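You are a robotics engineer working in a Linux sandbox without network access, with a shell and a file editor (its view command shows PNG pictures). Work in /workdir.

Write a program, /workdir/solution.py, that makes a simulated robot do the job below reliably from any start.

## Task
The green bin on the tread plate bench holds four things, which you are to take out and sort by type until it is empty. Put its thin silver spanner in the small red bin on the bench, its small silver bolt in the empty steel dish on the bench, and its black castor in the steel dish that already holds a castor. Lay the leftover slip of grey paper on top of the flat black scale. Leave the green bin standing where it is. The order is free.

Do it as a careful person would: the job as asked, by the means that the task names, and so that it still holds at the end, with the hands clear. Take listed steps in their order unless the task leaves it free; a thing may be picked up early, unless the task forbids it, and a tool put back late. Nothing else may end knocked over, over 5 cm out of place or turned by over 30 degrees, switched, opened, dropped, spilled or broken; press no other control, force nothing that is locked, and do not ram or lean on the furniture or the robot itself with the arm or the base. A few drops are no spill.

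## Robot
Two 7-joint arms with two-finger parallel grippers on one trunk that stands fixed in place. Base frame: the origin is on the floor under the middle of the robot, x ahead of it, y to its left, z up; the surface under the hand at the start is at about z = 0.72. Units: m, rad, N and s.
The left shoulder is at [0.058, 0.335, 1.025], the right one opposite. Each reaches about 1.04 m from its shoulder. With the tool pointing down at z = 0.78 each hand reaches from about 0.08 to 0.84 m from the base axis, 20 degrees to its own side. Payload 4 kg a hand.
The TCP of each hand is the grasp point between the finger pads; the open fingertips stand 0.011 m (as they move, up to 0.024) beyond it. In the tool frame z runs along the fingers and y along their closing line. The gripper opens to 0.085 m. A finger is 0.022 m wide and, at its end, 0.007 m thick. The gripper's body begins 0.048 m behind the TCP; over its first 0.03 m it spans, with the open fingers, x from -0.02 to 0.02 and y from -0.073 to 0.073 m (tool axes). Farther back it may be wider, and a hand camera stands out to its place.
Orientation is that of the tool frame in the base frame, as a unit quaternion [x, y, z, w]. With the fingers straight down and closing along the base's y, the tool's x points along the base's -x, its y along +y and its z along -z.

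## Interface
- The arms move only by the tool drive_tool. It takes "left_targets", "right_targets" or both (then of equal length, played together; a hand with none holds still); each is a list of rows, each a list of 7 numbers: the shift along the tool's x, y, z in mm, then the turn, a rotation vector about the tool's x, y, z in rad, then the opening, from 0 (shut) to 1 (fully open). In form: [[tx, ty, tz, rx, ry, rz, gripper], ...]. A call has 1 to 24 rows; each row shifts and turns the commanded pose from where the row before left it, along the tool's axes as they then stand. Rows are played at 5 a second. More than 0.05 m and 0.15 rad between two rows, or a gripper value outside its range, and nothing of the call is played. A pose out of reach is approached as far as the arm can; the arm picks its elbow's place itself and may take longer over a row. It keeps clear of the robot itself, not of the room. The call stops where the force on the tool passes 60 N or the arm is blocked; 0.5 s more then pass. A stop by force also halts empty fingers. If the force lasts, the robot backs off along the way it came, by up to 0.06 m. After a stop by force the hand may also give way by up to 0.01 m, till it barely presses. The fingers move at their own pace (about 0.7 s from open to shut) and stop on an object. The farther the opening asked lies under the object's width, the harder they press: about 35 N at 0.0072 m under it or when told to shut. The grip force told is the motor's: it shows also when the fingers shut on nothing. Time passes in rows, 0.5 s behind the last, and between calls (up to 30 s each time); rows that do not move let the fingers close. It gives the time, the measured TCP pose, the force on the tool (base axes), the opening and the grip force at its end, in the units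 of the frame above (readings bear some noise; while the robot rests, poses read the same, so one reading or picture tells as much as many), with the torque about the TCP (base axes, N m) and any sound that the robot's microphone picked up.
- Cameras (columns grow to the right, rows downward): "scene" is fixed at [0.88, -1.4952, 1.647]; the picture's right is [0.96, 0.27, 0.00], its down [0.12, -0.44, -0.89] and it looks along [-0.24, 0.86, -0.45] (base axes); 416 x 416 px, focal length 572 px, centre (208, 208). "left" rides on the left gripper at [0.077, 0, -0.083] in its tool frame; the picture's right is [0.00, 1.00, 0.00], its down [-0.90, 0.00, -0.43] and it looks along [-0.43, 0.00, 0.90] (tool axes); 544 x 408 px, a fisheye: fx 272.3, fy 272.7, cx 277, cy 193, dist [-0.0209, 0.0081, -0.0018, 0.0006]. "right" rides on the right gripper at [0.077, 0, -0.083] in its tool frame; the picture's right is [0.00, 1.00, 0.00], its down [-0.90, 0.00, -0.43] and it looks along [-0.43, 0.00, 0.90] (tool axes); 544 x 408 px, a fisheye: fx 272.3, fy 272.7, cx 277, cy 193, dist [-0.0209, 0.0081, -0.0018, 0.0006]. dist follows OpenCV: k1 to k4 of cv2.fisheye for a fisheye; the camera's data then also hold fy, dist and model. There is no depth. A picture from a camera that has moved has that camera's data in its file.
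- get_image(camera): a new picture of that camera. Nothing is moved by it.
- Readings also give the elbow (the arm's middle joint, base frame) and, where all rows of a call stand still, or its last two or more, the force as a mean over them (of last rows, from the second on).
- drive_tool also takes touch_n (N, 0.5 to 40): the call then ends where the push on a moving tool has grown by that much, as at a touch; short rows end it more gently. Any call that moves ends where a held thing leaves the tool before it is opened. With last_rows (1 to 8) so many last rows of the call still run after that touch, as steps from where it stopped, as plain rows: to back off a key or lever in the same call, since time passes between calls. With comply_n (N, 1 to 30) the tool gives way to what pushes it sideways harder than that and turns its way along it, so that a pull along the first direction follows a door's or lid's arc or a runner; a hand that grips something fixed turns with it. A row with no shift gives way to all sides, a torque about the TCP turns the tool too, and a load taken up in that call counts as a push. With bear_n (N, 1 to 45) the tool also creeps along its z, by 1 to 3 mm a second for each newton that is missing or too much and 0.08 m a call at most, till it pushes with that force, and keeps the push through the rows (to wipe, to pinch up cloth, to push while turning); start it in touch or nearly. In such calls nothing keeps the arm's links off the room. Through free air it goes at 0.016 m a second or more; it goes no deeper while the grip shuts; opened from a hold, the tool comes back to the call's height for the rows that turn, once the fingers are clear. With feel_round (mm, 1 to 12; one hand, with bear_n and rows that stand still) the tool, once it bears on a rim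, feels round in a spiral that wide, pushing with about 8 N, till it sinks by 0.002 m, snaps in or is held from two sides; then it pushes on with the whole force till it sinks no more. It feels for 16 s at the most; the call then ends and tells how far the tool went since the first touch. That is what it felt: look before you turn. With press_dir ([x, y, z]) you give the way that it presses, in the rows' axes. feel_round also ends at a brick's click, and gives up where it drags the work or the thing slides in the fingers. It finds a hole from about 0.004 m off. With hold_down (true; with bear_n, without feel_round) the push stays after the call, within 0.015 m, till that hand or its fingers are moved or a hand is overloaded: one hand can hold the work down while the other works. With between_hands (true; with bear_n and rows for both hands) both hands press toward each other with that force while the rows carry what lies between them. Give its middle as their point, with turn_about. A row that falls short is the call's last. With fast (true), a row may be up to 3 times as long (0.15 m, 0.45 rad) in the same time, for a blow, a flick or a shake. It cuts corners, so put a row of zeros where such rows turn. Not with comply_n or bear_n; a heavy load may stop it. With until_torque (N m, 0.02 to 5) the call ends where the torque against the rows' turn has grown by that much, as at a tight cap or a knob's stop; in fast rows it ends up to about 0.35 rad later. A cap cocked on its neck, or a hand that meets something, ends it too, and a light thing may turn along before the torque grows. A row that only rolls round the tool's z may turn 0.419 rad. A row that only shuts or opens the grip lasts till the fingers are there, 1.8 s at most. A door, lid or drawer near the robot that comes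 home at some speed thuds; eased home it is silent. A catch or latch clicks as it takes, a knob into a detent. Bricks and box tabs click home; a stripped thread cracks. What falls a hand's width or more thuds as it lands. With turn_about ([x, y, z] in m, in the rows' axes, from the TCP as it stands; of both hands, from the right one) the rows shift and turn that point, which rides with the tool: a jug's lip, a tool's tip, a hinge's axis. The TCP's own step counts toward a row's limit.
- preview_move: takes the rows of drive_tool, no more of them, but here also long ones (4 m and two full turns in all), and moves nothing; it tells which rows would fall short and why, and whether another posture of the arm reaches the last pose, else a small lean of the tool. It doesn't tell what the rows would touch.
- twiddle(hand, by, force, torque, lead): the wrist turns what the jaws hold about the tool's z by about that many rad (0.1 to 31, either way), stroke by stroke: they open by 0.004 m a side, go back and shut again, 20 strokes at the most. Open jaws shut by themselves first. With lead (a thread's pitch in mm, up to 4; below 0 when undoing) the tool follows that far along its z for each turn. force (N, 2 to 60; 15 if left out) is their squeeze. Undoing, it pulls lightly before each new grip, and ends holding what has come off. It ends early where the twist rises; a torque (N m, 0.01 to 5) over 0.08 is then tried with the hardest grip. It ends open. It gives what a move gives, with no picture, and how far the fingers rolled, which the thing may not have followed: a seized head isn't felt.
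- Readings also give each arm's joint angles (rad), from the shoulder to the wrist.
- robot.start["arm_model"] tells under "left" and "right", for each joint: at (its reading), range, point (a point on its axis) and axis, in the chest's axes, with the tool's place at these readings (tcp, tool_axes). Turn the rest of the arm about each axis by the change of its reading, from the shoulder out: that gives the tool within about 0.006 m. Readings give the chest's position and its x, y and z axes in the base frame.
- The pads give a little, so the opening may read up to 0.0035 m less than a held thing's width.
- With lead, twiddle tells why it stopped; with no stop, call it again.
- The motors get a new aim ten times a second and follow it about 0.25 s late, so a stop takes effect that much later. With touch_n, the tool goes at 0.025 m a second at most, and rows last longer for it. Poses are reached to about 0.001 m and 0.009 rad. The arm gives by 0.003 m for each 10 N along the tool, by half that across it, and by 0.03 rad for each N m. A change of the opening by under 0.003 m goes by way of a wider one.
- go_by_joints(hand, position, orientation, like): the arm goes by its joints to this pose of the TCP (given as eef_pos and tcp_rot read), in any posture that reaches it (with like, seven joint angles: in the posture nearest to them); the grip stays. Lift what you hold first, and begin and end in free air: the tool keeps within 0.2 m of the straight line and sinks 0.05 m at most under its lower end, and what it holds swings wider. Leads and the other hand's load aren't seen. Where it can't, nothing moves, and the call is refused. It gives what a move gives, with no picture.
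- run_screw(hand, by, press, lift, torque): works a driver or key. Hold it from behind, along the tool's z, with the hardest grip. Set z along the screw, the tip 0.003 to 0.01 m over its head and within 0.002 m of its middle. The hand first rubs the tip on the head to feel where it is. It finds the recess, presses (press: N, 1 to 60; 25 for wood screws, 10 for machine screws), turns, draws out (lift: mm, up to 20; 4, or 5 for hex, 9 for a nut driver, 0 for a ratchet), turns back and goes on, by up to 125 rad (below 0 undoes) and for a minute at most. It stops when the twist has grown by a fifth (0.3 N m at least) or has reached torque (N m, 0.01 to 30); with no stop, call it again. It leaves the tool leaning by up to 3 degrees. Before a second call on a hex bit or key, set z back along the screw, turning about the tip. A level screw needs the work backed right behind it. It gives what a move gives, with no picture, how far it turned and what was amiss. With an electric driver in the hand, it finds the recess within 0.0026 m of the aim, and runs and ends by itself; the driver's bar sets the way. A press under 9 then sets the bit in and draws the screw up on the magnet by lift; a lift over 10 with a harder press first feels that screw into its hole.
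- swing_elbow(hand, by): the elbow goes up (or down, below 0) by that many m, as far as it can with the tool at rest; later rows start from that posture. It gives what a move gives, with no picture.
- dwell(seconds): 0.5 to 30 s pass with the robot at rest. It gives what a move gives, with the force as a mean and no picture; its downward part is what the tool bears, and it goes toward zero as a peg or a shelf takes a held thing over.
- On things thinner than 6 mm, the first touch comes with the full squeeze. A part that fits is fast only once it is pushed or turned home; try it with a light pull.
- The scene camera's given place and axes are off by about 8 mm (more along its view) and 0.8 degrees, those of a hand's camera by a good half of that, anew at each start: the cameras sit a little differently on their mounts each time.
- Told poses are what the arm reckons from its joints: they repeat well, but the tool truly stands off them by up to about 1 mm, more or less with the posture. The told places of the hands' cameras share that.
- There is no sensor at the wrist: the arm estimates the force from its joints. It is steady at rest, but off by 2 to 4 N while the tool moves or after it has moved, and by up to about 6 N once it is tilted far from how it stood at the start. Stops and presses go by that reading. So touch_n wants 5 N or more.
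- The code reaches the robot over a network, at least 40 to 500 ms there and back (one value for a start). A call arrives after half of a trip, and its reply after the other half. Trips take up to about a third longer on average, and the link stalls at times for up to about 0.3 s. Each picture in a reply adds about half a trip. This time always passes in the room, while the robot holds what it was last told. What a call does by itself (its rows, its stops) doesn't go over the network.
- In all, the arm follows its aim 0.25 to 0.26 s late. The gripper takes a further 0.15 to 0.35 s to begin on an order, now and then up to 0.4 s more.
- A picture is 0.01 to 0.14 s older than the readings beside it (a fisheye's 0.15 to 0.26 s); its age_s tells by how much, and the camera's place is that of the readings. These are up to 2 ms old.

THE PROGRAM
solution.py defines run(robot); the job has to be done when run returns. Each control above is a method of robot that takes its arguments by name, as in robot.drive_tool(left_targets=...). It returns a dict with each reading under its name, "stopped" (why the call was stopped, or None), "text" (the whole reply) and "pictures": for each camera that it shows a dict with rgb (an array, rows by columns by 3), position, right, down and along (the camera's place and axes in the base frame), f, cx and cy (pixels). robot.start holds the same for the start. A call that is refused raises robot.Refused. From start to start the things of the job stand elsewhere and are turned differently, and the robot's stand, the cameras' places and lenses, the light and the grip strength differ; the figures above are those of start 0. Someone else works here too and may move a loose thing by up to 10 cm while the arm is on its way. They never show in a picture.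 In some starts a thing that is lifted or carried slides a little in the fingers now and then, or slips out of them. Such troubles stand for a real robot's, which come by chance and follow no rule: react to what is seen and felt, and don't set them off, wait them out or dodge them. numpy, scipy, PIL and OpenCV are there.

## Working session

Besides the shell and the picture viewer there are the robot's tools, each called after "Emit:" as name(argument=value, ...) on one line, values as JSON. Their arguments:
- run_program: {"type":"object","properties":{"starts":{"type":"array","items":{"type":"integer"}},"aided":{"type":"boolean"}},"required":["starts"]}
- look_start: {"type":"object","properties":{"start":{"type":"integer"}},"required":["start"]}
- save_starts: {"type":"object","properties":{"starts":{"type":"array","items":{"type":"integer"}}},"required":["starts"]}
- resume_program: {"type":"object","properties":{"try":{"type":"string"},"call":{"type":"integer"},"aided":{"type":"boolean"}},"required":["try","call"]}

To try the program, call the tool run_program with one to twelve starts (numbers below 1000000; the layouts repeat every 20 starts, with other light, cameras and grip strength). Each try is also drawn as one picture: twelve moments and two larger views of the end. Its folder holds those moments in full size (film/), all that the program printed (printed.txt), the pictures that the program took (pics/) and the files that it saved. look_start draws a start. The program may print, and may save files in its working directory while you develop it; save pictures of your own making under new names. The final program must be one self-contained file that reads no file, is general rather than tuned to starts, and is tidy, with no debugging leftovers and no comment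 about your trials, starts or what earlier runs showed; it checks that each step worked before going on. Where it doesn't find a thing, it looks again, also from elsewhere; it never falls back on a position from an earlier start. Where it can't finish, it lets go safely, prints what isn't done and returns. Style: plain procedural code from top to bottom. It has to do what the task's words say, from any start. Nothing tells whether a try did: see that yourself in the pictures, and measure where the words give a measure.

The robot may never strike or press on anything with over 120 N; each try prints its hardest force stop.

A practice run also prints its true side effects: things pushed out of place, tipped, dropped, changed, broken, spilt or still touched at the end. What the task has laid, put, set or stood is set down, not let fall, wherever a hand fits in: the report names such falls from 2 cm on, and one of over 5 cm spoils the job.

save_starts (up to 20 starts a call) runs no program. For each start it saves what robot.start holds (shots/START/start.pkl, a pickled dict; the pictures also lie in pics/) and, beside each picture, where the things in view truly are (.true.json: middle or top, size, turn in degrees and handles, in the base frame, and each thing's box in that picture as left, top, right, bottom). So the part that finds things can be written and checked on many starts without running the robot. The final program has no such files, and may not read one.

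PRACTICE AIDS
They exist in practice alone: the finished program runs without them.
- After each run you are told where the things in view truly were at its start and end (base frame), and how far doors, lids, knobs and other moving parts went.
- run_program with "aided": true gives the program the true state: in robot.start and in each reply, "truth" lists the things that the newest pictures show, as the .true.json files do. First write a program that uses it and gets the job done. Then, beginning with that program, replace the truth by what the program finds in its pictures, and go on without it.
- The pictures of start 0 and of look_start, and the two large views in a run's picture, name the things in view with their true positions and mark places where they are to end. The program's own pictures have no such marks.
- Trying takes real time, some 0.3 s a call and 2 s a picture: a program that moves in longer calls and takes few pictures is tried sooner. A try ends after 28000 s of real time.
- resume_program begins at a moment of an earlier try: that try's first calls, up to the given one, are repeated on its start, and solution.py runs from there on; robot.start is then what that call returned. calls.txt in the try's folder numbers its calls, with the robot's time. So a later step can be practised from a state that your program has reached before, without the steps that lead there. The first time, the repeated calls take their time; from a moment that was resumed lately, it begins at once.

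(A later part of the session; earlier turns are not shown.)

Emit:
run_program(starts=[736,737,738,739,740,741,742,743,748,751,752,755])

```text
start 736: the program ran to its end; ended at 553 s after 236 calls; force stops 0; side effects: none; picture: runs/029_start736/film.png
truly, at the start (base frame, m): bare castor middle [0.476, 0.001, 0.726], turned -89.0 degrees; steel parts dish middle [0.75, 0.27, 0.741], turned -90.0 degrees; spanner middle [0.55, -0.025, 0.728], turned -90.0 degrees; small red spares bin middle [0.494, -0.421, 0.77], turned -4.0 degrees; steel parts dish middle [0.52, -0.22, 0.741], turned -90.0 degrees; paper scrap middle [0.505, 0.09, 0.724], its own corners [[0.513, 0.16, 0.724], [0.439, 0.066, 0.724], [0.498, 0.019, 0.724], [0.572, 0.114, 0.724]], 100% lying open; kitchen scale middle [0.487, 0.338, 0.729], turned 79.0 degrees; bare castor wheel middle [0.476, -0.013, 0.765], turned to -0.5 degrees (shut 0.0, open 360.0); bare castor fork middle [0.476, -0.004, 0.746], turned to -1.3 degrees (shut 0.0, open 360.0); large green spares bin middle [0.505, 0.02, 0.79], turned 0.0 degrees; kitchen scale tare button middle [0.582, 0.375, 0.739], slid to -0.0 (shut 0.0, open 0.002); far brake castor wheel middle [0.747, 0.256, 0.775], turned to 0.1 degrees (shut 0.0, open 360.0); far brake castor fork middle [0.749, 0.265, 0.756], turned to -12.6 degrees (shut 0.0, open 360.0); far brake castor pedal middle [0.743, 0.236, 0.746], turned to -0.0 degrees (shut 0.0, open 24.0); bagged castor middle [0.71, -0.095, 0.745], turned -5.0 degrees; full polythene bag middle [0.714, -0.111, 0.74]
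truly, at the end (base frame, m): bare castor middle [0.72, 0.271, 0.736], turned -91.0 degrees; steel parts dish middle [0.75, 0.27, 0.741], turned -90.0 degrees; spanner middle [0.495, -0.419, 0.728], turned -92.0 degrees; small red spares bin middle [0.494, -0.421, 0.77], turned -4.0 degrees; castor bolt middle [0.518, -0.22, 0.738], turned -96.0 degrees; steel parts dish middle [0.52, -0.22, 0.741], turned -90.0 degrees; paper scrap middle [0.471, 0.339, 0.741], its own corners [[0.409, 0.31, 0.738], [0.516, 0.295, 0.738], [0.527, 0.369, 0.739], [0.42, 0.384, 0.738]], 96% lying open; kitchen scale middle [0.487, 0.338, 0.729], turned 79.0 degrees; kitchen scale tare button middle [0.582, 0.375, 0.739], slid to -0.0 (shut 0.0, open 0.002); bagged castor middle [0.7, -0.472, 0.745], turned 90.0 degrees; castor wheel middle [0.696, -0.367, 0.736], turned to -0.4 degrees (shut 0.0, open 360.0); full polythene bag middle [0.713, -0.468, 0.74]; castor fork middle [0.719, -0.467, 0.74], turned to -1.5 degrees (shut 0.0, open 360.0); castor fork middle [0.714, -0.358, 0.74], turned to -2.6 degrees (shut 0.0, open 360.0); front-row full polythene bag second from the right middle [0.723, -0.356, 0.74]; castor out of the front-row bag second from the ri middle [0.733, -0.352, 0.745], turned -89.0 degrees
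truly, parts that move: bare castor wheel turns from 0 (shut) to 360 (open) degrees: -0.5 at the start, -0.8 to -0.5 on the way, -0.8 at the end; bare castor fork turns from 0 (shut) to 360 (open) degrees: -1.3 at the start, -3.4 to -1.2 on the way, -1.2 at the end; kitchen scale tare button slides from 0 (shut) to 2 (open) mm: -0 at the start, -0 to -0 on the way, -0 at the end; far brake castor wheel turns from 0 (shut) to 360 (open) degrees: 0.1 at the start, 0 to 0.2 on the way, 0.2 at the end; far brake castor fork turns from 0 (shut) to 360 (open) degrees: -12.6 at the start, -14.3 to -12.6 on the way, -13.7 at the end; far brake castor pedal turns from 0 (shut) to 24 (open) degrees: -0 at the start, -0 to -0 on the way, -0 at the end; castor fork turns from 0 (shut) to 360 (open) degrees: -1.2 at the start, -1.9 to -1.2 on the way, -1.2 at the end; castor wheel turns from 0 (shut) to 360 (open) degrees: -0.4 at the start, -0.4 to -0.4 on the way, -0.4 at the end
all four things are sorted

start 737: the program ran to its end; ended at 545 s after 234 calls; force stops 0; side effects: none; picture: runs/029_start737/film.png
truly, at the start (base frame, m): bare castor middle [0.426, 0.051, 0.726], turned -89.0 degrees; steel parts dish middle [0.7, 0.32, 0.741], turned -90.0 degrees; spanner middle [0.5, 0.025, 0.728], turned -90.0 degrees; small red spares bin middle [0.454, -0.406, 0.77], turned -68.0 degrees; steel parts dish middle [0.47, -0.17, 0.741], turned -90.0 degrees; paper scrap middle [0.455, 0.14, 0.724], its own corners [[0.463, 0.21, 0.724], [0.389, 0.116, 0.724], [0.448, 0.07, 0.724], [0.522, 0.164, 0.724]], 100% lying open; kitchen scale middle [0.503, 0.42, 0.729], turned -173.0 degrees; large green spares bin middle [0.455, 0.07, 0.79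], turned 0.0 degrees; kitchen scale tare button middle [0.439, 0.499, 0.739], slid to -0.0 (shut 0.0, open 0.002); far brake castor wheel middle [0.697, 0.306, 0.775], turned to 0.1 degrees (shut 0.0, open 360.0); far brake castor fork middle [0.699, 0.315, 0.756], turned to -12.6 degrees (shut 0.0, open 360.0); bare castor wheel middle [0.426, 0.037, 0.765], turned to -0.5 degrees (shut 0.0, open 360.0); far brake castor pedal middle [0.693, 0.286, 0.746], turned to -0.0 degrees (shut 0.0, open 24.0); bare castor fork middle [0.426, 0.046, 0.746], turned to -1.3 degrees (shut 0.0, open 360.0); far brake castor middle [0.7, 0.32, 0.736], turned -90.0 degrees
truly, at the end (base frame, m): bare castor middle [0.67, 0.321, 0.736], turned -91.0 degrees; steel parts dish middle [0.7, 0.32, 0.741], turned -90.0 degrees; spanner middle [0.457, -0.407, 0.728], turned -157.0 degrees; small red spares bin middle [0.454, -0.407, 0.77], turned -68.0 degrees; castor bolt middle [0.47, -0.171, 0.738], turned -97.0 degrees; steel parts dish middle [0.47, -0.17, 0.741], turned -90.0 degrees; paper scrap middle [0.502, 0.417, 0.742], its own corners [[0.457, 0.468, 0.738], [0.473, 0.361, 0.738], [0.547, 0.372, 0.739], [0.531, 0.479, 0.738]], 96% lying open; kitchen scale middle [0.503, 0.42, 0.729], turned -173.0 degrees; kitchen scale tare button middle [0.439, 0.499, 0.739], slid to -0.0 (shut 0.0, open 0.002); bagged castor middle [0.65, -0.422, 0.745], turned 90.0 degrees; bare castor wheel middle [0.669, 0.307, 0.775], turned to -1.2 degrees (shut 0.0, open 360.0); full polythene bag middle [0.663, -0.418, 0.74]; castor fork middle [0.669, -0.417, 0.74], turned to -1.5 degrees (shut 0.0, open 360.0); bare castor fork middle [0.669, 0.316, 0.756], turned to -0.3 degrees (shut 0.0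, open 360.0); castor wheel middle [0.646, -0.317, 0.736], turned to -0.4 degrees (shut 0.0, open 360.0); castor wheel middle [0.688, -0.408, 0.736], turned to -0.1 degrees (shut 0.0, open 360.0)
truly, parts that move: kitchen scale tare button slides from 0 (shut) to 2 (open) mm: -0 at the start, -0 to -0 on the way, -0 at the end; far brake castor wheel turns from 0 (shut) to 360 (open) degrees: 0.1 at the start, 0.1 to 0.1 on the way, 0.1 at the end; far brake castor fork turns from 0 (shut) to 360 (open) degrees: -12.6 at the start, -12.6 to -12.1 on the way, -12.6 at the end; bare castor wheel turns from 0 (shut) to 360 (open) degrees: -0.5 at the start, -1.2 to -0.5 on the way, -1.2 at the end; far brake castor pedal turns from 0 (shut) to 24 (open) degrees: -0 at the start, -0 to -0 on the way, -0 at the end; bare castor fork turns from 0 (shut) to 360 (open) degrees: -1.3 at the start, -2.3 to -0.3 on the way, -0.3 at the end; castor fork turns from 0 (shut) to 360 (open) degrees: -1.5 at the start, -1.5 to -1.5 on the way, -1.5 at the end; castor wheel turns from 0 (shut) to 360 (open) degrees: -0.4 at the start, -0.4 to -0.4 on the way, -0.4 at the end
all four things are sorted

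start 738: the program ran to its end; ended at 621 s after 235 calls; force stops 0; side effects: none; picture: runs/029_start738/film.png
truly, at the start (base frame, m): bare castor middle [0.476, 0.051, 0.726], turned -89.0 degrees; steel parts dish middle [0.75, 0.32, 0.741], turned -90.0 degrees; spanner middle [0.55, 0.025, 0.728], turned -90.0 degrees; small red spares bin middle [0.513, -0.379, 0.77], turned 175.0 degrees; castor bolt middle [0.485, -0.026, 0.728], turned -90.0 degrees; steel parts dish middle [0.481, -0.171, 0.741], turned 177.0 degrees; paper scrap middle [0.505, 0.14, 0.724], its own corners [[0.513, 0.21, 0.724], [0.439, 0.116, 0.724], [0.498, 0.069, 0.724], [0.572, 0.164, 0.724]], 100% lying open; kitchen scale middle [0.504, 0.384, 0.729], turned 128.0 degrees; large green spares bin middle [0.505, 0.07, 0.79], turned 0.0 degrees; bare castor wheel middle [0.476, 0.037, 0.765], turned to -0.5 degrees (shut 0.0, open 360.0); bare castor fork middle [0.476, 0.046, 0.746], turned to -1.3 degrees (shut 0.0, open 360.0); far brake castor wheel middle [0.747, 0.306, 0.775], turned to 0.1 degrees (shut 0.0, open 360.0); kitchen scale tare button middle [0.537, 0.48, 0.739], slid to -0.0 (shut 0.0, open 0.002); far brake castor pedal middle [0.743, 0.286, 0.746], turned to -0.0 degrees (shut 0.0, open 24.0); far brake castor fork middle [0.749, 0.315, 0.756], turned to -12.6 degrees (shut 0.0, open 360.0); far brake castor middle [0.75, 0.32, 0.736], turned -90.0 degrees
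truly, at the end (base frame, m): bare castor middle [0.721, 0.322, 0.736], turned -91.0 degrees; steel parts dish middle [0.75, 0.32, 0.741], turned -90.0 degrees; spanner middle [0.515, -0.38, 0.728], turned -94.0 degrees; small red spares bin middle [0.514, -0.379, 0.77], turned 175.0 degrees; castor bolt middle [0.481, -0.171, 0.738], turned -97.0 degrees; steel parts dish middle [0.481, -0.171, 0.741], turned 177.0 degrees; paper scrap middle [0.503, 0.382, 0.742], its own corners [[0.524, 0.447, 0.738], [0.44, 0.38, 0.738], [0.486, 0.322, 0.738], [0.571, 0.388, 0.738]], 97% lying open; kitchen scale middle [0.504, 0.384, 0.729], turned 128.0 degrees; kitchen scale tare button middle [0.537, 0.48, 0.739], slid to -0.0 (shut 0.0, open 0.002); bagged castor middle [0.7, -0.422, 0.745], turned 90.0 degrees; bare castor wheel middle [0.719, 0.309, 0.775], turned to -0.9 degrees (shut 0.0, open 360.0); full polythene bag middle [0.713, -0.418, 0.74]; castor fork middle [0.719, -0.417, 0.74], turned to -1.5 degrees (shut 0.0, open 360.0); castor wheel middle [0.696, -0.317, 0.736], turned to -0.4 degrees (shut 0.0, open 360.0); bare castor fork middle [0.72, 0.317, 0.756], turned to -5.0 degrees (shut 0.0, open 360.0); castor fork middle [0.714, -0.308, 0.74], turned to -2.6 degrees (shut 0.0, open 360.0)
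truly, parts that move: bare castor wheel turns from 0 (shut) to 360 (open) degrees: -0.5 at the start, -1.1 to -0.5 on the way, -0.9 at the end; bare castor fork turns from 0 (shut) to 360 (open) degrees: -1.3 at the start, -5 to -1.3 on the way, -5 at the end; far brake castor wheel turns from 0 (shut) to 360 (open) degrees: 0.1 at the start, 0 to 0.1 on the way, 0 at the end; kitchen scale tare button slides from 0 (shut) to 2 (open) mm: -0 at the start, -0 to -0 on the way, -0 at the end; far brake castor pedal turns from 0 (shut) to 24 (open) degrees: -0 at the start, -0 to -0 on the way, -0 at the end; far brake castor fork turns from 0 (shut) to 360 (open) degrees: -12.6 at the start, -12.6 to -11.8 on the way, -11.8 at the end; castor fork turns from 0 (shut) to 360 (open) degrees: -1.5 at the start, -1.5 to -1.5 on the way, -1.5 at the end; castor wheel turns from 0 (shut) to 360 (open) degrees: -0.4 at the start, -0.4 to -0.4 on the way, -0.4 at the end
all four things are sorted

start 739: the program ran to its end; ended at 647 s after 258 calls; force stops 0; side effects: none; picture: runs/029_start739/film.png
truly, at the start (base frame, m): bare castor middle [0.426, 0.101, 0.726], turned -89.0 degrees; steel parts dish middle [0.7, 0.37, 0.741], turned -90.0 degrees; spanner middle [0.5, 0.075, 0.728], turned -90.0 degrees; small red spares bin middle [0.452, -0.373, 0.77], turned -101.0 degrees; castor bolt middle [0.435, 0.024, 0.728], turned -90.0 degrees; steel parts dish middle [0.484, -0.159, 0.741], turned -33.0 degrees; paper scrap middle [0.455, 0.19, 0.724], its own corners [[0.463, 0.26, 0.724], [0.389, 0.166, 0.724], [0.448, 0.12, 0.724], [0.522, 0.214, 0.724]], 100% lying open; kitchen scale middle [0.485, 0.446, 0.729], turned 102.0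 degrees; large green spares bin middle [0.455, 0.12, 0.79], turned 0.0 degrees; bare castor wheel middle [0.426, 0.087, 0.765], turned to -0.5 degrees (shut 0.0, open 360.0); bare castor fork middle [0.426, 0.096, 0.746], turned to -1.3 degrees (shut 0.0, open 360.0); far brake castor wheel middle [0.697, 0.356, 0.775], turned to 0.1 degrees (shut 0.0, open 360.0); far brake castor pedal middle [0.693, 0.337, 0.746], turned to -0.0 degrees (shut 0.0, open 24.0); far brake castor fork middle [0.699, 0.365, 0.756], turned to -12.6 degrees (shut 0.0, open 360.0); castor wheel middle [0.67, 0.128, 0.736], turned to -0.1 degrees (shut 0.0, open 360.0); front left full polythene bag of the heap middle [0.68, 0.133, 0.741]
truly, at the end (base frame, m): bare castor middle [0.67, 0.371, 0.736], turned -88.0 degrees; steel parts dish middle [0.7, 0.37, 0.741], turned -90.0 degrees; spanner middle [0.454, -0.373, 0.728], turned 170.0 degrees; small red spares bin middle [0.453, -0.372, 0.77], turned -100.0 degrees; castor bolt middle [0.484, -0.159, 0.738], turned -91.0 degrees; steel parts dish middle [0.484, -0.159, 0.741], turned -33.0 degrees; paper scrap middle [0.477, 0.445, 0.742], its own corners [[0.526, 0.493, 0.738], [0.42, 0.472, 0.738], [0.435, 0.399, 0.738], [0.54, 0.419, 0.738]], 97% lying open; kitchen scale middle [0.485, 0.446, 0.729], turned 102.0 degrees; kitchen scale tare button middle [0.558, 0.517, 0.739], slid to -0.0 (shut 0.0, open 0.002); bare castor wheel middle [0.67, 0.357, 0.775], turned to -3.4 degrees (shut 0.0, open 360.0); bagged castor middle [0.65, -0.372, 0.745], turned 90.0 degrees; bare castor fork middle [0.67, 0.366, 0.756], turned to -1.7 degrees (shut 0.0, open 360.0); full polythene bag middle [0.663, -0.368, 0.74]; near brake castor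 middle [0.617, -0.617, 0.745], turned 30.0 degrees; castor fork middle [0.67, -0.367, 0.74], turned to -1.5 degrees (shut 0.0, open 360.0); large green spares bin middle [0.455, 0.12, 0.79], turned 0.0 degrees
truly, parts that move: bare castor wheel turns from 0 (shut) to 360 (open) degrees: -0.5 at the start, -3.4 to -0.5 on the way, -3.4 at the end; bare castor fork turns from 0 (shut) to 360 (open) degrees: -1.3 at the start, -2.5 to -0.4 on the way, -1.7 at the end; far brake castor wheel turns from 0 (shut) to 360 (open) degrees: 0.1 at the start, 0 to 0.1 on the way, 0 at the end; far brake castor pedal turns from 0 (shut) to 24 (open) degrees: -0 at the start, -0 to -0 on the way, -0 at the end; far brake castor fork turns from 0 (shut) to 360 (open) degrees: -12.6 at the start, -13.6 to -12.5 on the way, -13.6 at the end; castor wheel turns from 0 (shut) to 360 (open) degrees: -0.1 at the start, -0.1 to -0 on the way, -0.1 at the end; kitchen scale tare button slides from 0 (shut) to 2 (open) mm: -0 at the start, -0 to -0 on the way, -0 at the end; castor fork turns from 0 (shut) to 360 (open) degrees: -1.5 at the start, -1.9 to -1.2 on the way, -1.5 at the end
spanner: it slipped out of the fingers
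all four things are sorted

start 740: the program ran to its end; ended at 583 s after 233 calls; force stops 0; side effects: none; picture: runs/029_start740/film.png
truly, at the start (base frame, m): bare castor middle [0.476, 0.101, 0.726], turned -89.0 degrees; steel parts dish middle [0.75, 0.37, 0.741], turned -90.0 degrees; spanner middle [0.55, 0.075, 0.728], turned -90.0 degrees; small red spares bin middle [0.519, -0.36, 0.77], turned 93.0 degrees; steel parts dish middle [0.514, -0.119, 0.741], turned 92.0 degrees; paper scrap middle [0.505, 0.19, 0.724], its own corners [[0.513, 0.26, 0.724], [0.439, 0.166, 0.724], [0.498, 0.119, 0.724], [0.572, 0.214, 0.724]], 100% lying open; kitchen scale middle [0.487, 0.492, 0.729], turned -84.0 degrees; bare castor wheel middle [0.476, 0.087, 0.765], turned to -0.5 degrees (shut 0.0, open 360.0); bare castor fork middle [0.476, 0.096, 0.746], turned to -1.3 degrees (shut 0.0, open 360.0); large green spares bin middle [0.505, 0.12, 0.79], turned 0.0 degrees; kitchen scale tare button middle [0.407, 0.429, 0.739], slid to -0.0 (shut 0.0, open 0.002)
truly, at the end (base frame, m): bare castor middle [0.719, 0.373, 0.736], turned -97.0 degrees; steel parts dish middle [0.75, 0.37, 0.741], turned -90.0 degrees; spanner middle [0.519, -0.361, 0.728], turned -177.0 degrees; small red spares bin middle [0.519, -0.36, 0.77], turned 93.0 degrees; castor bolt middle [0.513, -0.12, 0.738], turned -96.0 degrees; steel parts dish middle [0.514, -0.119, 0.741], turned 92.0 degrees; paper scrap middle [0.477, 0.491, 0.742], its own corners [[0.53, 0.533, 0.738], [0.423, 0.524, 0.738], [0.429, 0.449, 0.738], [0.537, 0.458, 0.738]], 95% lying open; kitchen scale middle [0.487, 0.492, 0.729], turned -84.0 degrees; kitchen scale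 tare button middle [0.407, 0.429, 0.739], slid to -0.0 (shut 0.0, open 0.002); bare castor wheel middle [0.718, 0.36, 0.775], turned to -1.3 degrees (shut 0.0, open 360.0); bagged castor middle [0.7, -0.372, 0.745], turned 90.0 degrees; bare castor fork middle [0.719, 0.368, 0.756], turned to 1.3 degrees (shut 0.0, open 360.0); large green spares bin middle [0.505, 0.12, 0.79], turned 0.0 degrees; near brake castor middle [0.667, -0.617, 0.745], turned 30.0 degrees; full polythene bag middle [0.713, -0.368, 0.74]; castor fork middle [0.719, -0.367, 0.74], turned to -1.5 degrees (shut 0.0, open 360.0)
truly, parts that move: bare castor wheel turns from 0 (shut) to 360 (open) degrees: -0.5 at the start, -1.3 to -0.5 on the way, -1.3 at the end; bare castor fork turns from 0 (shut) to 360 (open) degrees: -1.3 at the start, -3.6 to 1.4 on the way, 1.3 at the end; kitchen scale tare button slides from 0 (shut) to 2 (open) mm: -0 at the start, -0 to -0 on the way, -0 at the end; far brake castor wheel turns from 0 (shut) to 360 (open) degrees: 0.1 at the start, 0.1 to 0.2 on the way, 0.2 at the end; far brake castor fork turns from 0 (shut) to 360 (open) degrees: -12.6 at the start, -13.2 to -12.6 on the way, -13.1 at the end; far brake castor pedal turns from 0 (shut) to 24 (open) degrees: -0 at the start, -0 to -0 on the way, -0 at the end; castor fork turns from 0 (shut) to 360 (open) degrees: -1.5 at the start, -1.9 to -1.2 on the way, -1.5 at the end; castor wheel turns from 0 (shut) to 360 (open) degrees: -0.4 at the start, -0.4 to -0 on the way, -0 at the end
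all four things are sorted

start 741: the program ran to its end; ended at 536 s after 242 calls; force stops 0; side effects: none; picture: runs/029_start741/film.png
truly, at the start (base frame, m): bare castor middle [0.526, 0.051, 0.726], turned -89.0 degrees; steel parts dish middle [0.8, 0.32, 0.741], turned -90.0 degrees; spanner middle [0.6, 0.025, 0.728], turned -90.0 degrees; small red spares bin middle [0.581, -0.409, 0.77], turned -31.0 degrees; steel parts dish middle [0.584, -0.187, 0.741], turned -78.0 degrees; paper scrap middle [0.555, 0.14, 0.724], its own corners [[0.563, 0.21, 0.724], [0.489, 0.116, 0.724], [0.548, 0.069, 0.724], [0.622, 0.164, 0.724]], 100% lying open; kitchen scale middle [0.551, 0.43, 0.729], turned -161.0 degrees; large green spares bin middle [0.555, 0.07, 0.79], turned 0.0 degrees; bare castor wheel middle [0.526, 0.037, 0.765], turned to -0.5 degrees (shut 0.0, open 360.0); bare castor fork middle [0.526, 0.046, 0.746], turned to -1.3 degrees (shut 0.0, open 360.0)
truly, at the end (base frame, m): bare castor middle [0.77, 0.322, 0.736], turned -92.0 degrees; steel parts dish middle [0.8, 0.32, 0.741], turned -90.0 degrees; spanner middle [0.585, -0.407, 0.728], turned -119.0 degrees; small red spares bin middle [0.582, -0.409, 0.77], turned -31.0 degrees; castor bolt middle [0.584, -0.187, 0.738], turned -92.0 degrees; steel parts dish middle [0.584, -0.187, 0.741], turned -78.0 degrees; paper scrap middle [0.552, 0.42, 0.742], its own corners [[0.498, 0.462, 0.738], [0.533, 0.36, 0.738], [0.603, 0.384, 0.738], [0.569, 0.486, 0.738]], 96% lying open; kitchen scale middle [0.551, 0.43, 0.729], turned -161.0 degrees; kitchen scale tare button middle [0.471, 0.493, 0.739], slid to -0.0 (shut 0.0, open 0.002); bagged castor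 middle [0.75, -0.422, 0.745], turned 90.0 degrees
truly, parts that move: bare castor wheel turns from 0 (shut) to 360 (open) degrees: -0.5 at the start, -2.3 to -0.4 on the way, -1.5 at the end; bare castor fork turns from 0 (shut) to 360 (open) degrees: -1.3 at the start, -1.8 to -1.3 on the way, -1.7 at the end; kitchen scale tare button slides from 0 (shut) to 2 (open) mm: -0 at the start, -0 to -0 on the way, -0 at the end; far brake castor wheel turns from 0 (shut) to 360 (open) degrees: 0.1 at the start, -1.4 to 0.1 on the way, -1.4 at the end; far brake castor fork turns from 0 (shut) to 360 (open) degrees: -12.6 at the start, -13.1 to -12.3 on the way, -12.3 at the end; far brake castor pedal turns from 0 (shut) to 24 (open) degrees: -0 at the start, -0 to -0 on the way, -0 at the end; castor wheel turns from 0 (shut) to 360 (open) degrees: -0.1 at the start, -0.4 to -0 on the way, -0 at the end; castor fork turns from 0 (shut) to 360 (open) degrees: -2.6 at the start, -2.6 to -2.6 on the way, -2.6 at the end
all four things are sorted

start 742: the program ran to its end; ended at 664 s after 244 calls; force stops 0; side effects: none; picture: runs/029_start742/film.png
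truly, at the start (base frame, m): bare castor middle [0.526, 0.101, 0.726], turned -89.0 degrees; steel parts dish middle [0.8, 0.37, 0.741], turned -90.0 degrees; spanner middle [0.6, 0.075, 0.728], turned -90.0 degrees; small red spares bin middle [0.58, -0.405, 0.77], turned 28.0 degrees; castor bolt middle [0.535, 0.024, 0.728], turned -90.0 degrees; steel parts dish middle [0.609, -0.182, 0.741], turned 93.0 degrees; paper scrap middle [0.555, 0.19, 0.724], its own corners [[0.563, 0.26, 0.724], [0.489, 0.166, 0.724], [0.548, 0.119, 0.724], [0.622, 0.214, 0.724]], 100% lying open; kitchen scale middle [0.535, 0.414, 0.729], turned 64.0 degrees; large green spares bin middle [0.555, 0.12, 0.79], turned 0.0 degrees; bare castor wheel middle [0.526, 0.087, 0.765], turned to -0.5 degrees (shut 0.0, open 360.0); bare castor fork middle [0.526, 0.096, 0.746], turned to -1.3 degrees (shut 0.0, open 360.0); kitchen scale tare button middle [0.636, 0.426, 0.739], slid to -0.0 (shut 0.0, open 0.002); far brake castor wheel middle [0.797, 0.356, 0.775], turned to 0.1 degrees (shut 0.0, open 360.0)
truly, at the end (base frame, m): bare castor middle [0.77, 0.373, 0.736], turned -95.0 degrees; steel parts dish middle [0.8, 0.37, 0.741], turned -90.0 degrees; spanner middle [0.58, -0.405, 0.728], turned -62.0 degrees; small red spares bin middle [0.58, -0.405, 0.77], turned 28.0 degrees; castor bolt middle [0.609, -0.183, 0.738], turned -91.0 degrees; steel parts dish middle [0.609, -0.182, 0.741], turned 93.0 degrees; paper scrap middle [0.519, 0.421, 0.742], its own corners [[0.452, 0.413, 0.738], [0.547, 0.364, 0.738], [0.582, 0.43, 0.738], [0.486, 0.48, 0.738]], 96% lying open; kitchen scale middle [0.535, 0.414, 0.729], turned 64.0 degrees; kitchen scale tare button middle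 [0.636, 0.426, 0.739], slid to -0.0 (shut 0.0, open 0.002); large green spares bin middle [0.555, 0.12, 0.79], turned 0.0 degrees; bare castor wheel middle [0.768, 0.359, 0.775], turned to -1.2 degrees (shut 0.0, open 360.0); bagged castor middle [0.75, -0.372, 0.745], turned 90.0 degrees
truly, parts that move: bare castor wheel turns from 0 (shut) to 360 (open) degrees: -0.5 at the start, -1.2 to -0.5 on the way, -1.2 at the end; bare castor fork turns from 0 (shut) to 360 (open) degrees: -1.3 at the start, -2.9 to -1.3 on the way, -1.9 at the end; kitchen scale tare button slides from 0 (shut) to 2 (open) mm: -0 at the start, -0 to -0 on the way, -0 at the end; far brake castor wheel turns from 0 (shut) to 360 (open) degrees: 0.1 at the start, -1.5 to 0.1 on the way, -1.5 at the end; far brake castor pedal turns from 0 (shut) to 24 (open) degrees: -0 at the start, -0 to -0 on the way, -0 at the end; far brake castor fork turns from 0 (shut) to 360 (open) degrees: -12.6 at the start, -12.6 to -11.2 on the way, -11.2 at the end; castor wheel turns from 0 (shut) to 360 (open) degrees: -0.4 at the start, -0.4 to -0.4 on the way, -0.4 at the end; castor fork turns from 0 (shut) to 360 (open) degrees: -2.6 at the start, -2.6 to -2.6 on the way, -2.6 at the end
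all four things are sorted

start 743: the program ran to its end; ended at 526 s after 233 calls; force stops 0; side effects: none; picture: runs/029_start743/film.png
truly, at the start (base frame, m): bare castor middle [0.476, 0.051, 0.726], turned -89.0 degrees; steel parts dish middle [0.75, 0.32, 0.741], turned -90.0 degrees; spanner middle [0.55, 0.025, 0.728], turned -90.0 degrees; small red spares bin middle [0.486, -0.425, 0.77], turned 123.0 degrees; castor bolt middle [0.485, -0.026, 0.728], turned -90.0 degrees; steel parts dish middle [0.52, -0.17, 0.741], turned -90.0 degrees; paper scrap middle [0.505, 0.14, 0.724], its own corners [[0.513, 0.21, 0.724], [0.439, 0.116, 0.724], [0.498, 0.07, 0.724], [0.572, 0.164, 0.724]], 100% lying open; kitchen scale middle [0.484, 0.379, 0.729], turned -95.0 degrees; large green spares bin middle [0.505, 0.07, 0.79], turned 0.0 degrees; bare castor wheel middle [0.476, 0.037, 0.765], turned to -0.5 degrees (shut 0.0, open 360.0); kitchen scale tare button middle [0.393, 0.332, 0.739], slid to -0.0 (shut 0.0, open 0.002); bare castor fork middle [0.476, 0.046, 0.746], turned to -1.3 degrees (shut 0.0, open 360.0)
truly, at the end (base frame, m): bare castor middle [0.72, 0.321, 0.736], turned -91.0 degrees; steel parts dish middle [0.75, 0.32, 0.741], turned -90.0 degrees; spanner middle [0.487, -0.425, 0.728], turned -147.0 degrees; small red spares bin middle [0.486, -0.425, 0.77], turned 123.0 degrees; castor bolt middle [0.521, -0.17, 0.738], turned -85.0 degrees; steel parts dish middle [0.52, -0.17, 0.741], turned -90.0 degrees; paper scrap middle [0.495, 0.376, 0.742], its own corners [[0.556, 0.407, 0.738], [0.448, 0.419, 0.738], [0.441, 0.345, 0.738], [0.547, 0.333, 0.738]], 96% lying open; kitchen scale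 middle [0.484, 0.379, 0.729], turned -95.0 degrees; kitchen scale tare button middle [0.393, 0.332, 0.739], slid to -0.0 (shut 0.0, open 0.002); bagged castor middle [0.7, -0.422, 0.745], turned 90.0 degrees; bare castor wheel middle [0.718, 0.307, 0.775], turned to -1.3 degrees (shut 0.0, open 360.0); full polythene bag middle [0.713, -0.418, 0.74]; castor fork middle [0.72, -0.417, 0.74], turned to -1.5 degrees (shut 0.0, open 360.0); castor wheel middle [0.696, -0.317, 0.736], turned to -0.4 degrees (shut 0.0, open 360.0); bare castor fork middle [0.719, 0.316, 0.756], turned to -3.9 degrees (shut 0.0, open 360.0); castor fork middle [0.714, -0.307, 0.74], turned to -2.6 degrees (shut 0.0, open 360.0)
truly, parts that move: bare castor wheel turns from 0 (shut) to 360 (open) degrees: -0.5 at the start, -1.3 to -0.4 on the way, -1.3 at the end; kitchen scale tare button slides from 0 (shut) to 2 (open) mm: -0 at the start, -0 to -0 on the way, -0 at the end; bare castor fork turns from 0 (shut) to 360 (open) degrees: -1.3 at the start, -4.6 to -1.3 on the way, -3.9 at the end; far brake castor wheel turns from 0 (shut) to 360 (open) degrees: 0.1 at the start, 0 to 0.1 on the way, 0 at the end; castor fork turns from 0 (shut) to 360 (open) degrees: -1.5 at the start, -1.5 to -1.5 on the way, -1.5 at the end; castor wheel turns from 0 (shut) to 360 (open) degrees: -0.4 at the start, -0.4 to -0.4 on the way, -0.4 at the end; castor fork turns from 0 (shut) to 360 (open) degrees: -2.6 at the start, -2.6 to -2.6 on the way, -2.6 at the end; castor wheel turns from 0 (shut) to 360 (open) degrees: -0.1 at the start, -0.1 to -0.1 on the way, -0.1 at the end
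all four things are sorted

start 748: the program ran to its end; ended at 526 s after 235 calls; force stops 0; side effects: none; picture: runs/029_start748/film.png
truly, at the start (base frame, m): bare castor middle [0.476, 0.101, 0.726], turned -89.0 degrees; steel parts dish middle [0.75, 0.37, 0.741], turned -90.0 degrees; spanner middle [0.55, 0.075, 0.728], turned -90.0 degrees; small red spares bin middle [0.513, -0.327, 0.77], turned -135.0 degrees; castor bolt middle [0.485, 0.024, 0.728], turned -90.0 degrees; steel parts dish middle [0.52, -0.12, 0.741], turned -90.0 degrees; paper scrap middle [0.505, 0.19, 0.724], its own corners [[0.513, 0.26, 0.724], [0.439, 0.166, 0.724], [0.498, 0.12, 0.724], [0.572, 0.214, 0.724]], 100% lying open; kitchen scale middle [0.481, 0.437, 0.729], turned 145.0 degrees; bare castor wheel middle [0.476, 0.087, 0.765], turned to -0.5 degrees (shut 0.0, open 360.0); kitchen scale tare button middle [0.485, 0.539, 0.739], slid to -0.0 (shut 0.0, open 0.002); bare castor fork middle [0.476, 0.096, 0.746], turned to -1.3 degrees (shut 0.0, open 360.0); large green spares bin middle [0.505, 0.12, 0.79], turned 0.0 degrees; far brake castor wheel middle [0.747, 0.356, 0.775], turned to 0.1 degrees (shut 0.0, open 360.0); far brake castor fork middle [0.749, 0.365, 0.756], turned to -12.6 degrees (shut 0.0, open 360.0); far brake castor pedal middle [0.743, 0.337, 0.746], turned to -0.0 degrees (shut 0.0, open 24.0); far brake castor middle [0.75, 0.37, 0.736], turned -90.0 degrees
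truly, at the end (base frame, m): bare castor middle [0.72, 0.372, 0.736], turned -92.0 degrees; steel parts dish middle [0.75, 0.37, 0.741], turned -90.0 degrees; spanner middle [0.514, -0.327, 0.728], turned -45.0 degrees; small red spares bin middle [0.513, -0.327, 0.77], turned -135.0 degrees; castor bolt middle [0.52, -0.119, 0.738], turned -98.0 degrees; steel parts dish middle [0.52, -0.12, 0.741], turned -90.0 degrees; paper scrap middle [0.482, 0.438, 0.742], its own corners [[0.483, 0.507, 0.738], [0.422, 0.417, 0.738], [0.485, 0.375, 0.738], [0.545, 0.464, 0.738]], 97% lying open; kitchen scale middle [0.481, 0.437, 0.729], turned 145.0 degrees; kitchen scale tare button middle [0.485, 0.539, 0.739], slid to -0.0 (shut 0.0, open 0.002); bare castor wheel middle [0.719, 0.358, 0.775], turned to -1.9 degrees (shut 0.0, open 360.0); bagged castor middle [0.7, -0.372, 0.745], turned 90.0 degrees; bare castor fork middle [0.719, 0.367, 0.756], turned to -0.5 degrees (shut 0.0, open 360.0); large green spares bin middle [0.505, 0.12, 0.79], turned 0.0 degrees; near brake castor middle [0.667, -0.617, 0.745], turned 30.0 degrees; full polythene bag middle [0.713, -0.368, 0.74]; castor fork middle [0.72, -0.367, 0.74], turned to -1.5 degrees (shut 0.0, open 360.0)
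truly, parts that move: bare castor wheel turns from 0 (shut) to 360 (open) degrees: -0.5 at the start, -1.9 to -0.5 on the way, -1.9 at the end; kitchen scale tare button slides from 0 (shut) to 2 (open) mm: -0 at the start, -0 to -0 on the way, -0 at the end; bare castor fork turns from 0 (shut) to 360 (open) degrees: -1.3 at the start, -4.1 to -0.5 on the way, -0.5 at the end; far brake castor wheel turns from 0 (shut) to 360 (open) degrees: 0.1 at the start, 0.1 to 0.1 on the way, 0.1 at the end; far brake castor fork turns from 0 (shut) to 360 (open) degrees: -12.6 at the start, -12.7 to -12.1 on the way, -12.2 at the end; far brake castor pedal turns from 0 (shut) to 24 (open) degrees: -0 at the start, -0 to -0 on the way, -0 at the end; castor fork turns from 0 (shut) to 360 (open) degrees: -1.2 at the start, -1.9 to -1.2 on the way, -1.5 at the end; near brake castor fork turns from 0 (shut) to 360 (open) degrees: -12.6 at the start, -12.6 to -12.6 on the way, -12.6 at the end
all four things are sorted

start 751: the program ran to its end; ended at 546 s after 229 calls; force stops 0; side effects: none; picture: runs/029_start751/film.png
truly, at the start (base frame, m): bare castor middle [0.526, 0.051, 0.726], turned -89.0 degrees; steel parts dish middle [0.8, 0.32, 0.741], turned -90.0 degrees; spanner middle [0.6, 0.025, 0.728], turned -90.0 degrees; small red spares bin middle [0.525, -0.344, 0.77], turned -86.0 degrees; castor bolt middle [0.535, -0.026, 0.728], turned -90.0 degrees; steel parts dish middle [0.57, -0.17, 0.741], turned -90.0 degrees; paper scrap middle [0.555, 0.14, 0.724], its own corners [[0.563, 0.21, 0.724], [0.489, 0.116, 0.724], [0.548, 0.069, 0.724], [0.622, 0.164, 0.724]], 100% lying open; kitchen scale middle [0.576, 0.433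, 0.729], turned 178.0 degrees; bare castor wheel middle [0.526, 0.037, 0.765], turned to -0.5 degrees (shut 0.0, open 360.0); large green spares bin middle [0.555, 0.07, 0.79], turned 0.0 degrees; bare castor fork middle [0.526, 0.046, 0.746], turned to -1.3 degrees (shut 0.0, open 360.0); kitchen scale tare button middle [0.524, 0.521, 0.739], slid to -0.0 (shut 0.0, open 0.002)
truly, at the end (base frame, m): bare castor middle [0.77, 0.322, 0.736], turned -91.0 degrees; steel parts dish middle [0.8, 0.32, 0.741], turned -90.0 degrees; spanner middle [0.527, -0.344, 0.728], turned -176.0 degrees; small red spares bin middle [0.525, -0.344, 0.77], turned -86.0 degrees; castor bolt middle [0.569, -0.171, 0.738], turned -97.0 degrees; steel parts dish middle [0.57, -0.17, 0.741], turned -90.0 degrees; paper scrap middle [0.576, 0.416, 0.74], its own corners [[0.542, 0.473, 0.738], [0.538, 0.37, 0.742], [0.612, 0.37, 0.738], [0.616, 0.469, 0.738]], 89% lying open; kitchen scale middle [0.576, 0.433, 0.729], turned 178.0 degrees; kitchen scale tare button middle [0.524, 0.521, 0.739], slid to -0.0 (shut 0.0, open 0.002); bagged castor middle [0.75, -0.422, 0.745], turned 90.0 degrees
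truly, parts that move: bare castor wheel turns from 0 (shut) to 360 (open) degrees: -0.5 at the start, -1 to -0.5 on the way, -1 at the end; bare castor fork turns from 0 (shut) to 360 (open) degrees: -1.3 at the start, -1.8 to -1.3 on the way, -1.8 at the end; kitchen scale tare button slides from 0 (shut) to 2 (open) mm: -0 at the start, -0 to -0 on the way, -0 at the end; far brake castor wheel turns from 0 (shut) to 360 (open) degrees: 0.1 at the start, -1.6 to 0.1 on the way, -1.6 at the end; far brake castor fork turns from 0 (shut) to 360 (open) degrees: -12.6 at the start, -13 to -11.3 on the way, -11.3 at the end; far brake castor pedal turns from 0 (shut) to 24 (open) degrees: -0 at the start, -0 to -0 on the way, -0 at the end; castor wheel turns from 0 (shut) to 360 (open) degrees: -0.1 at the start, -0.4 to -0 on the way, -0.1 at the end; castor wheel turns from 0 (shut) to 360 (open) degrees: -0.4 at the start, -0.4 to -0.4 on the way, -0.4 at the end
all four things are sorted

start 752: the program ran to its end; ended at 519 s after 235 calls; force stops 0; side effects: none; picture: runs/029_start752/film.png
truly, at the start (base frame, m): bare castor middle [0.526, 0.001, 0.726], turned -89.0 degrees; steel parts dish middle [0.8, 0.27, 0.741], turned -90.0 degrees; spanner middle [0.6, -0.025, 0.728], turned -90.0 degrees; small red spares bin middle [0.566, -0.413, 0.77], turned -103.0 degrees; castor bolt middle [0.535, -0.076, 0.728], turned -90.0 degrees; steel parts dish middle [0.496, -0.233, 0.741], turned -175.0 degrees; paper scrap middle [0.555, 0.09, 0.724], its own corners [[0.563, 0.16, 0.724], [0.489, 0.066, 0.724], [0.548, 0.019, 0.724], [0.622, 0.114, 0.724]], 100% lying open; kitchen scale middle [0.549, 0.332, 0.729], turned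 28.0 degrees; large green spares bin middle [0.555, 0.02, 0.79], turned 0.0 degrees; kitchen scale tare button middle [0.638, 0.282, 0.739], slid to -0.0 (shut 0.0, open 0.002); bare castor wheel middle [0.526, -0.013, 0.765], turned to -0.5 degrees (shut 0.0, open 360.0); bare castor fork middle [0.526, -0.004, 0.746], turned to -1.3 degrees (shut 0.0, open 360.0); far brake castor wheel middle [0.797, 0.256, 0.775], turned to 0.1 degrees (shut 0.0, open 360.0); far brake castor pedal middle [0.793, 0.236, 0.746], turned to -0.0 degrees (shut 0.0, open 24.0); far brake castor fork middle [0.799, 0.265, 0.756], turned to -12.6 degrees (shut 0.0, open 360.0); far brake castor middle [0.8, 0.27, 0.736], turned -90.0 degrees
truly, at the end (base frame, m): bare castor middle [0.771, 0.271, 0.736], turned -90.0 degrees; steel parts dish middle [0.8, 0.27, 0.741], turned -90.0 degrees; spanner middle [0.568, -0.415, 0.728], turned 166.0 degrees; small red spares bin middle [0.566, -0.413, 0.77], turned -103.0 degrees; castor bolt middle [0.496, -0.234, 0.738], turned -97.0 degrees; steel parts dish middle [0.496, -0.233, 0.741], turned -175.0 degrees; paper scrap middle [0.541, 0.342, 0.742], its own corners [[0.48, 0.372, 0.738], [0.535, 0.279, 0.738], [0.599, 0.317, 0.739], [0.545, 0.41, 0.738]], 97% lying open; kitchen scale middle [0.549, 0.332, 0.729], turned 28.0 degrees; kitchen scale tare button middle [0.638, 0.282, 0.739], slid to -0.0 (shut 0.0, open 0.002); bagged castor middle [0.75, -0.472, 0.745], turned 90.0 degrees
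truly, parts that move: kitchen scale tare button slides from 0 (shut) to 2 (open) mm: -0 at the start, -0 to -0 on the way, -0 at the end; bare castor wheel turns from 0 (shut) to 360 (open) degrees: -0.5 at the start, -1.6 to -0.5 on the way, -1.6 at the end; bare castor fork turns from 0 (shut) to 360 (open) degrees: -1.3 at the start, -1.9 to -1.1 on the way, -1.9 at the end; far brake castor wheel turns from 0 (shut) to 360 (open) degrees: 0.1 at the start, -0.5 to 0.2 on the way, -0.1 at the end; far brake castor pedal turns from 0 (shut) to 24 (open) degrees: -0 at the start, -0 to -0 on the way, -0 at the end; far brake castor fork turns from 0 (shut) to 360 (open) degrees: -12.6 at the start, -12.6 to -10.9 on the way, -10.9 at the end; castor wheel turns from 0 (shut) to 360 (open) degrees: -0.1 at the start, -0.4 to -0 on the way, -0 at the end; castor wheel turns from 0 (shut) to 360 (open) degrees: -0.4 at the start, -0.4 to -0.4 on the way, -0.4 at the end
all four things are sorted

start 755: the program ran to its end; ended at 591 s after 259 calls; force stops 0; side effects: none; picture: runs/029_start755/film.png
truly, at the start (base frame, m): bare castor middle [0.526, 0.101, 0.726], turned -89.0 degrees; steel parts dish middle [0.8, 0.37, 0.741], turned -90.0 degrees; spanner middle [0.6, 0.075, 0.728], turned -90.0 degrees; small red spares bin middle [0.559, -0.341, 0.77], turned 109.0 degrees; castor bolt middle [0.535, 0.024, 0.728], turned -90.0 degrees; steel parts dish middle [0.543, -0.127, 0.741], turned 5.0 degrees; paper scrap middle [0.555, 0.19, 0.724], its own corners [[0.563, 0.26, 0.724], [0.489, 0.166, 0.724], [0.548, 0.119, 0.724], [0.622, 0.214, 0.724]], 100% lying open; kitchen scale middle [0.588, 0.49, 0.729], turned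 102.0 degrees; large green spares bin middle [0.555, 0.12, 0.79], turned 0.0 degrees; bare castor wheel middle [0.526, 0.087, 0.765], turned to -0.5 degrees (shut 0.0, open 360.0); bare castor fork middle [0.526, 0.096, 0.746], turned to -1.3 degrees (shut 0.0, open 360.0)
truly, at the end (base frame, m): bare castor middle [0.769, 0.371, 0.736], turned -92.0 degrees; steel parts dish middle [0.8, 0.37, 0.741], turned -90.0 degrees; spanner middle [0.558, -0.343, 0.728], turned -159.0 degrees; small red spares bin middle [0.559, -0.341, 0.77], turned 109.0 degrees; castor bolt middle [0.542, -0.127, 0.738], turned -97.0 degrees; steel parts dish middle [0.543, -0.127, 0.741], turned 5.0 degrees; paper scrap middle [0.579, 0.488, 0.742], its own corners [[0.627, 0.536, 0.738], [0.522, 0.515, 0.738], [0.536, 0.442, 0.738], [0.642, 0.462, 0.738]], 96% lying open; kitchen scale middle [0.588, 0.49, 0.729], turned 102.0 degrees; kitchen scale tare button middle [0.661, 0.561, 0.739], slid to -0.0 (shut 0.0, open 0.002); large green spares bin middle [0.555, 0.12, 0.79], turned 0.0 degrees; bare castor wheel middle [0.768, 0.357, 0.775], turned to -2.3 degrees (shut 0.0, open 360.0); bagged castor middle [0.75, -0.372, 0.745], turned 90.0 degrees
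truly, parts that move: bare castor wheel turns from 0 (shut) to 360 (open) degrees: -0.5 at the start, -2.4 to -0.5 on the way, -2.3 at the end; bare castor fork turns from 0 (shut) to 360 (open) degrees: -1.3 at the start, -4.6 to -1.3 on the way, -2.8 at the end; kitchen scale tare button slides from 0 (shut) to 2 (open) mm: -0 at the start, -0 to -0 on the way, -0 at the end; far brake castor wheel turns from 0 (shut) to 360 (open) degrees: 0.1 at the start, -2.5 to 0.1 on the way, -2.5 at the end; far brake castor pedal turns from 0 (shut) to 24 (open) degrees: -0 at the start, -0 to -0 on the way, -0 at the end; far brake castor fork turns from 0 (shut) to 360 (open) degrees: -12.6 at the start, -13.3 to -12 on the way, -12 at the end; castor wheel turns from 0 (shut) to 360 (open) degrees: -0.1 at the start, -0.1 to -0 on the way, -0.1 at the end; castor wheel turns from 0 (shut) to 360 (open) degrees: -0.4 at the start, -0.4 to -0.4 on the way, -0.4 at the end
spanner: it is no longer where it was seen
all four things are sorted
```

```bash
cd /workdir; cmp solution.py final_029.py && python - <<'E'
import cv2,glob,numpy as np
ims=[]
for d in sorted(glob.glob('runs/029_start*')):
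    im=cv2.imread(sorted(glob.glob(d+'/film/*.png'))[-1]); h,w=im.shape[:2]; im=cv2.resize(im[:,(w-h)//2:(w+h)//2],(300,300),interpolation=cv2.INTER_AREA); cv2.putText(im,d[-3:],(5,20),0,0.7,(0,255,255),2); ims.append(im)
def pic(f,t):
    im=cv2.resize(cv2.imread(f),(300,225),interpolation=cv2.INTER_AREA); cv2.putText(im,t,(5,20),0,0.6,(0,255,255),2); return im
L=sorted(glob.glob('runs/029_start751/pics/*_left.png')); R=sorted(glob.glob('runs/029_start739/pics/*_right.png')); S=sorted(glob.glob('runs/029_start755/pics/*_right.png'))
last=np.hstack([pic(L[-2],'751 paper'),pic(R[21],'739 after slip'),pic(S[17],'755 first look'),pic(S[21],'755 second look')])
cv2.imwrite('dev/ends.png',np.vstack([np.hstack(ims[i:i+4]) for i in (0,4,8)]+[last]))
E
```

```text
(no output)
```

View /workdir/dev/ends.png

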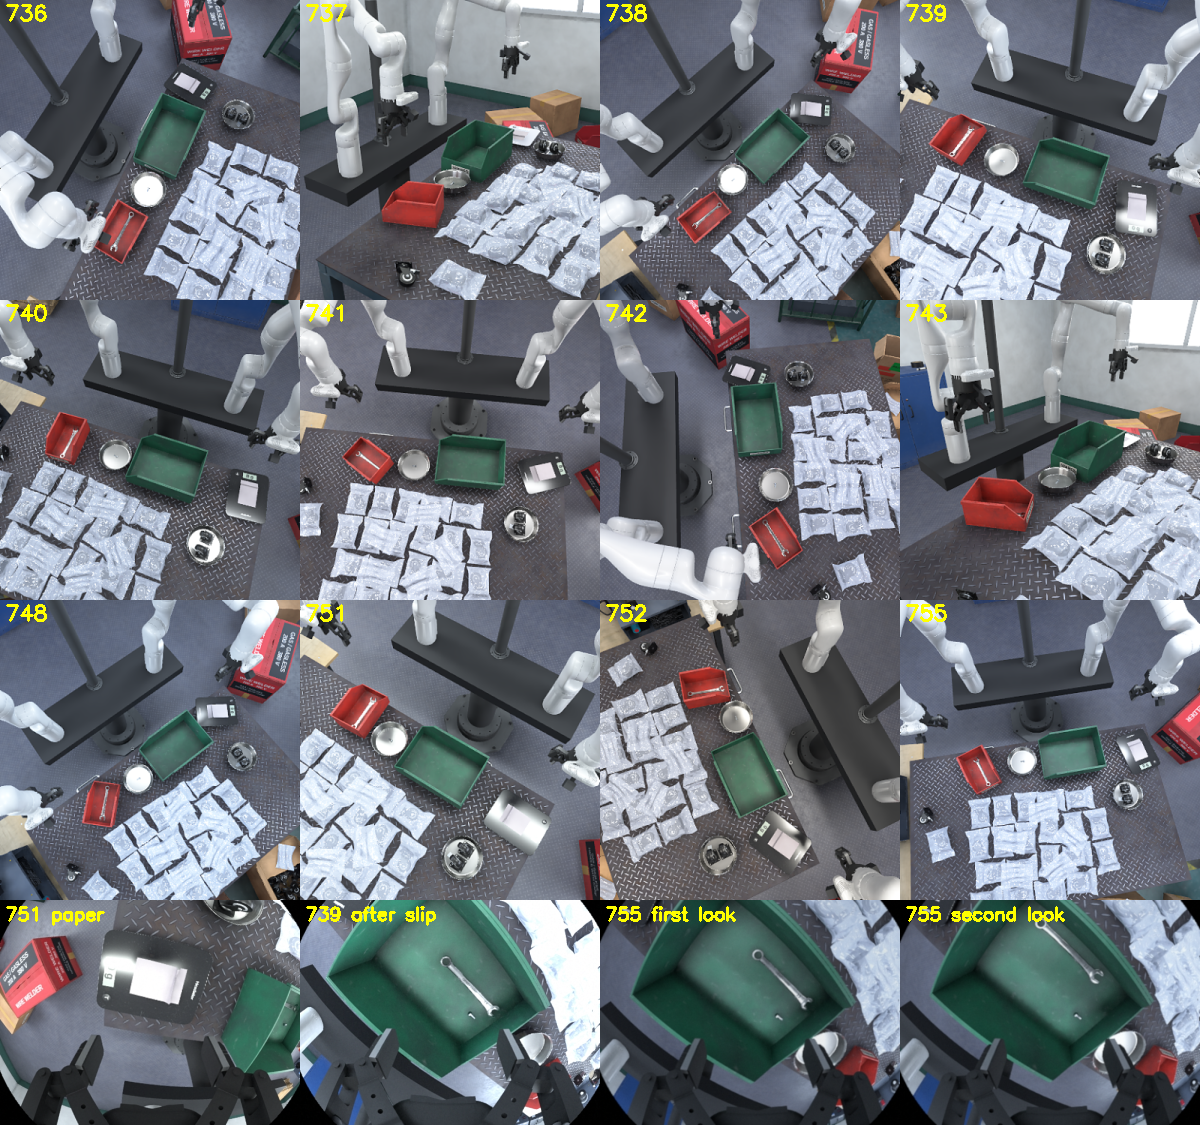

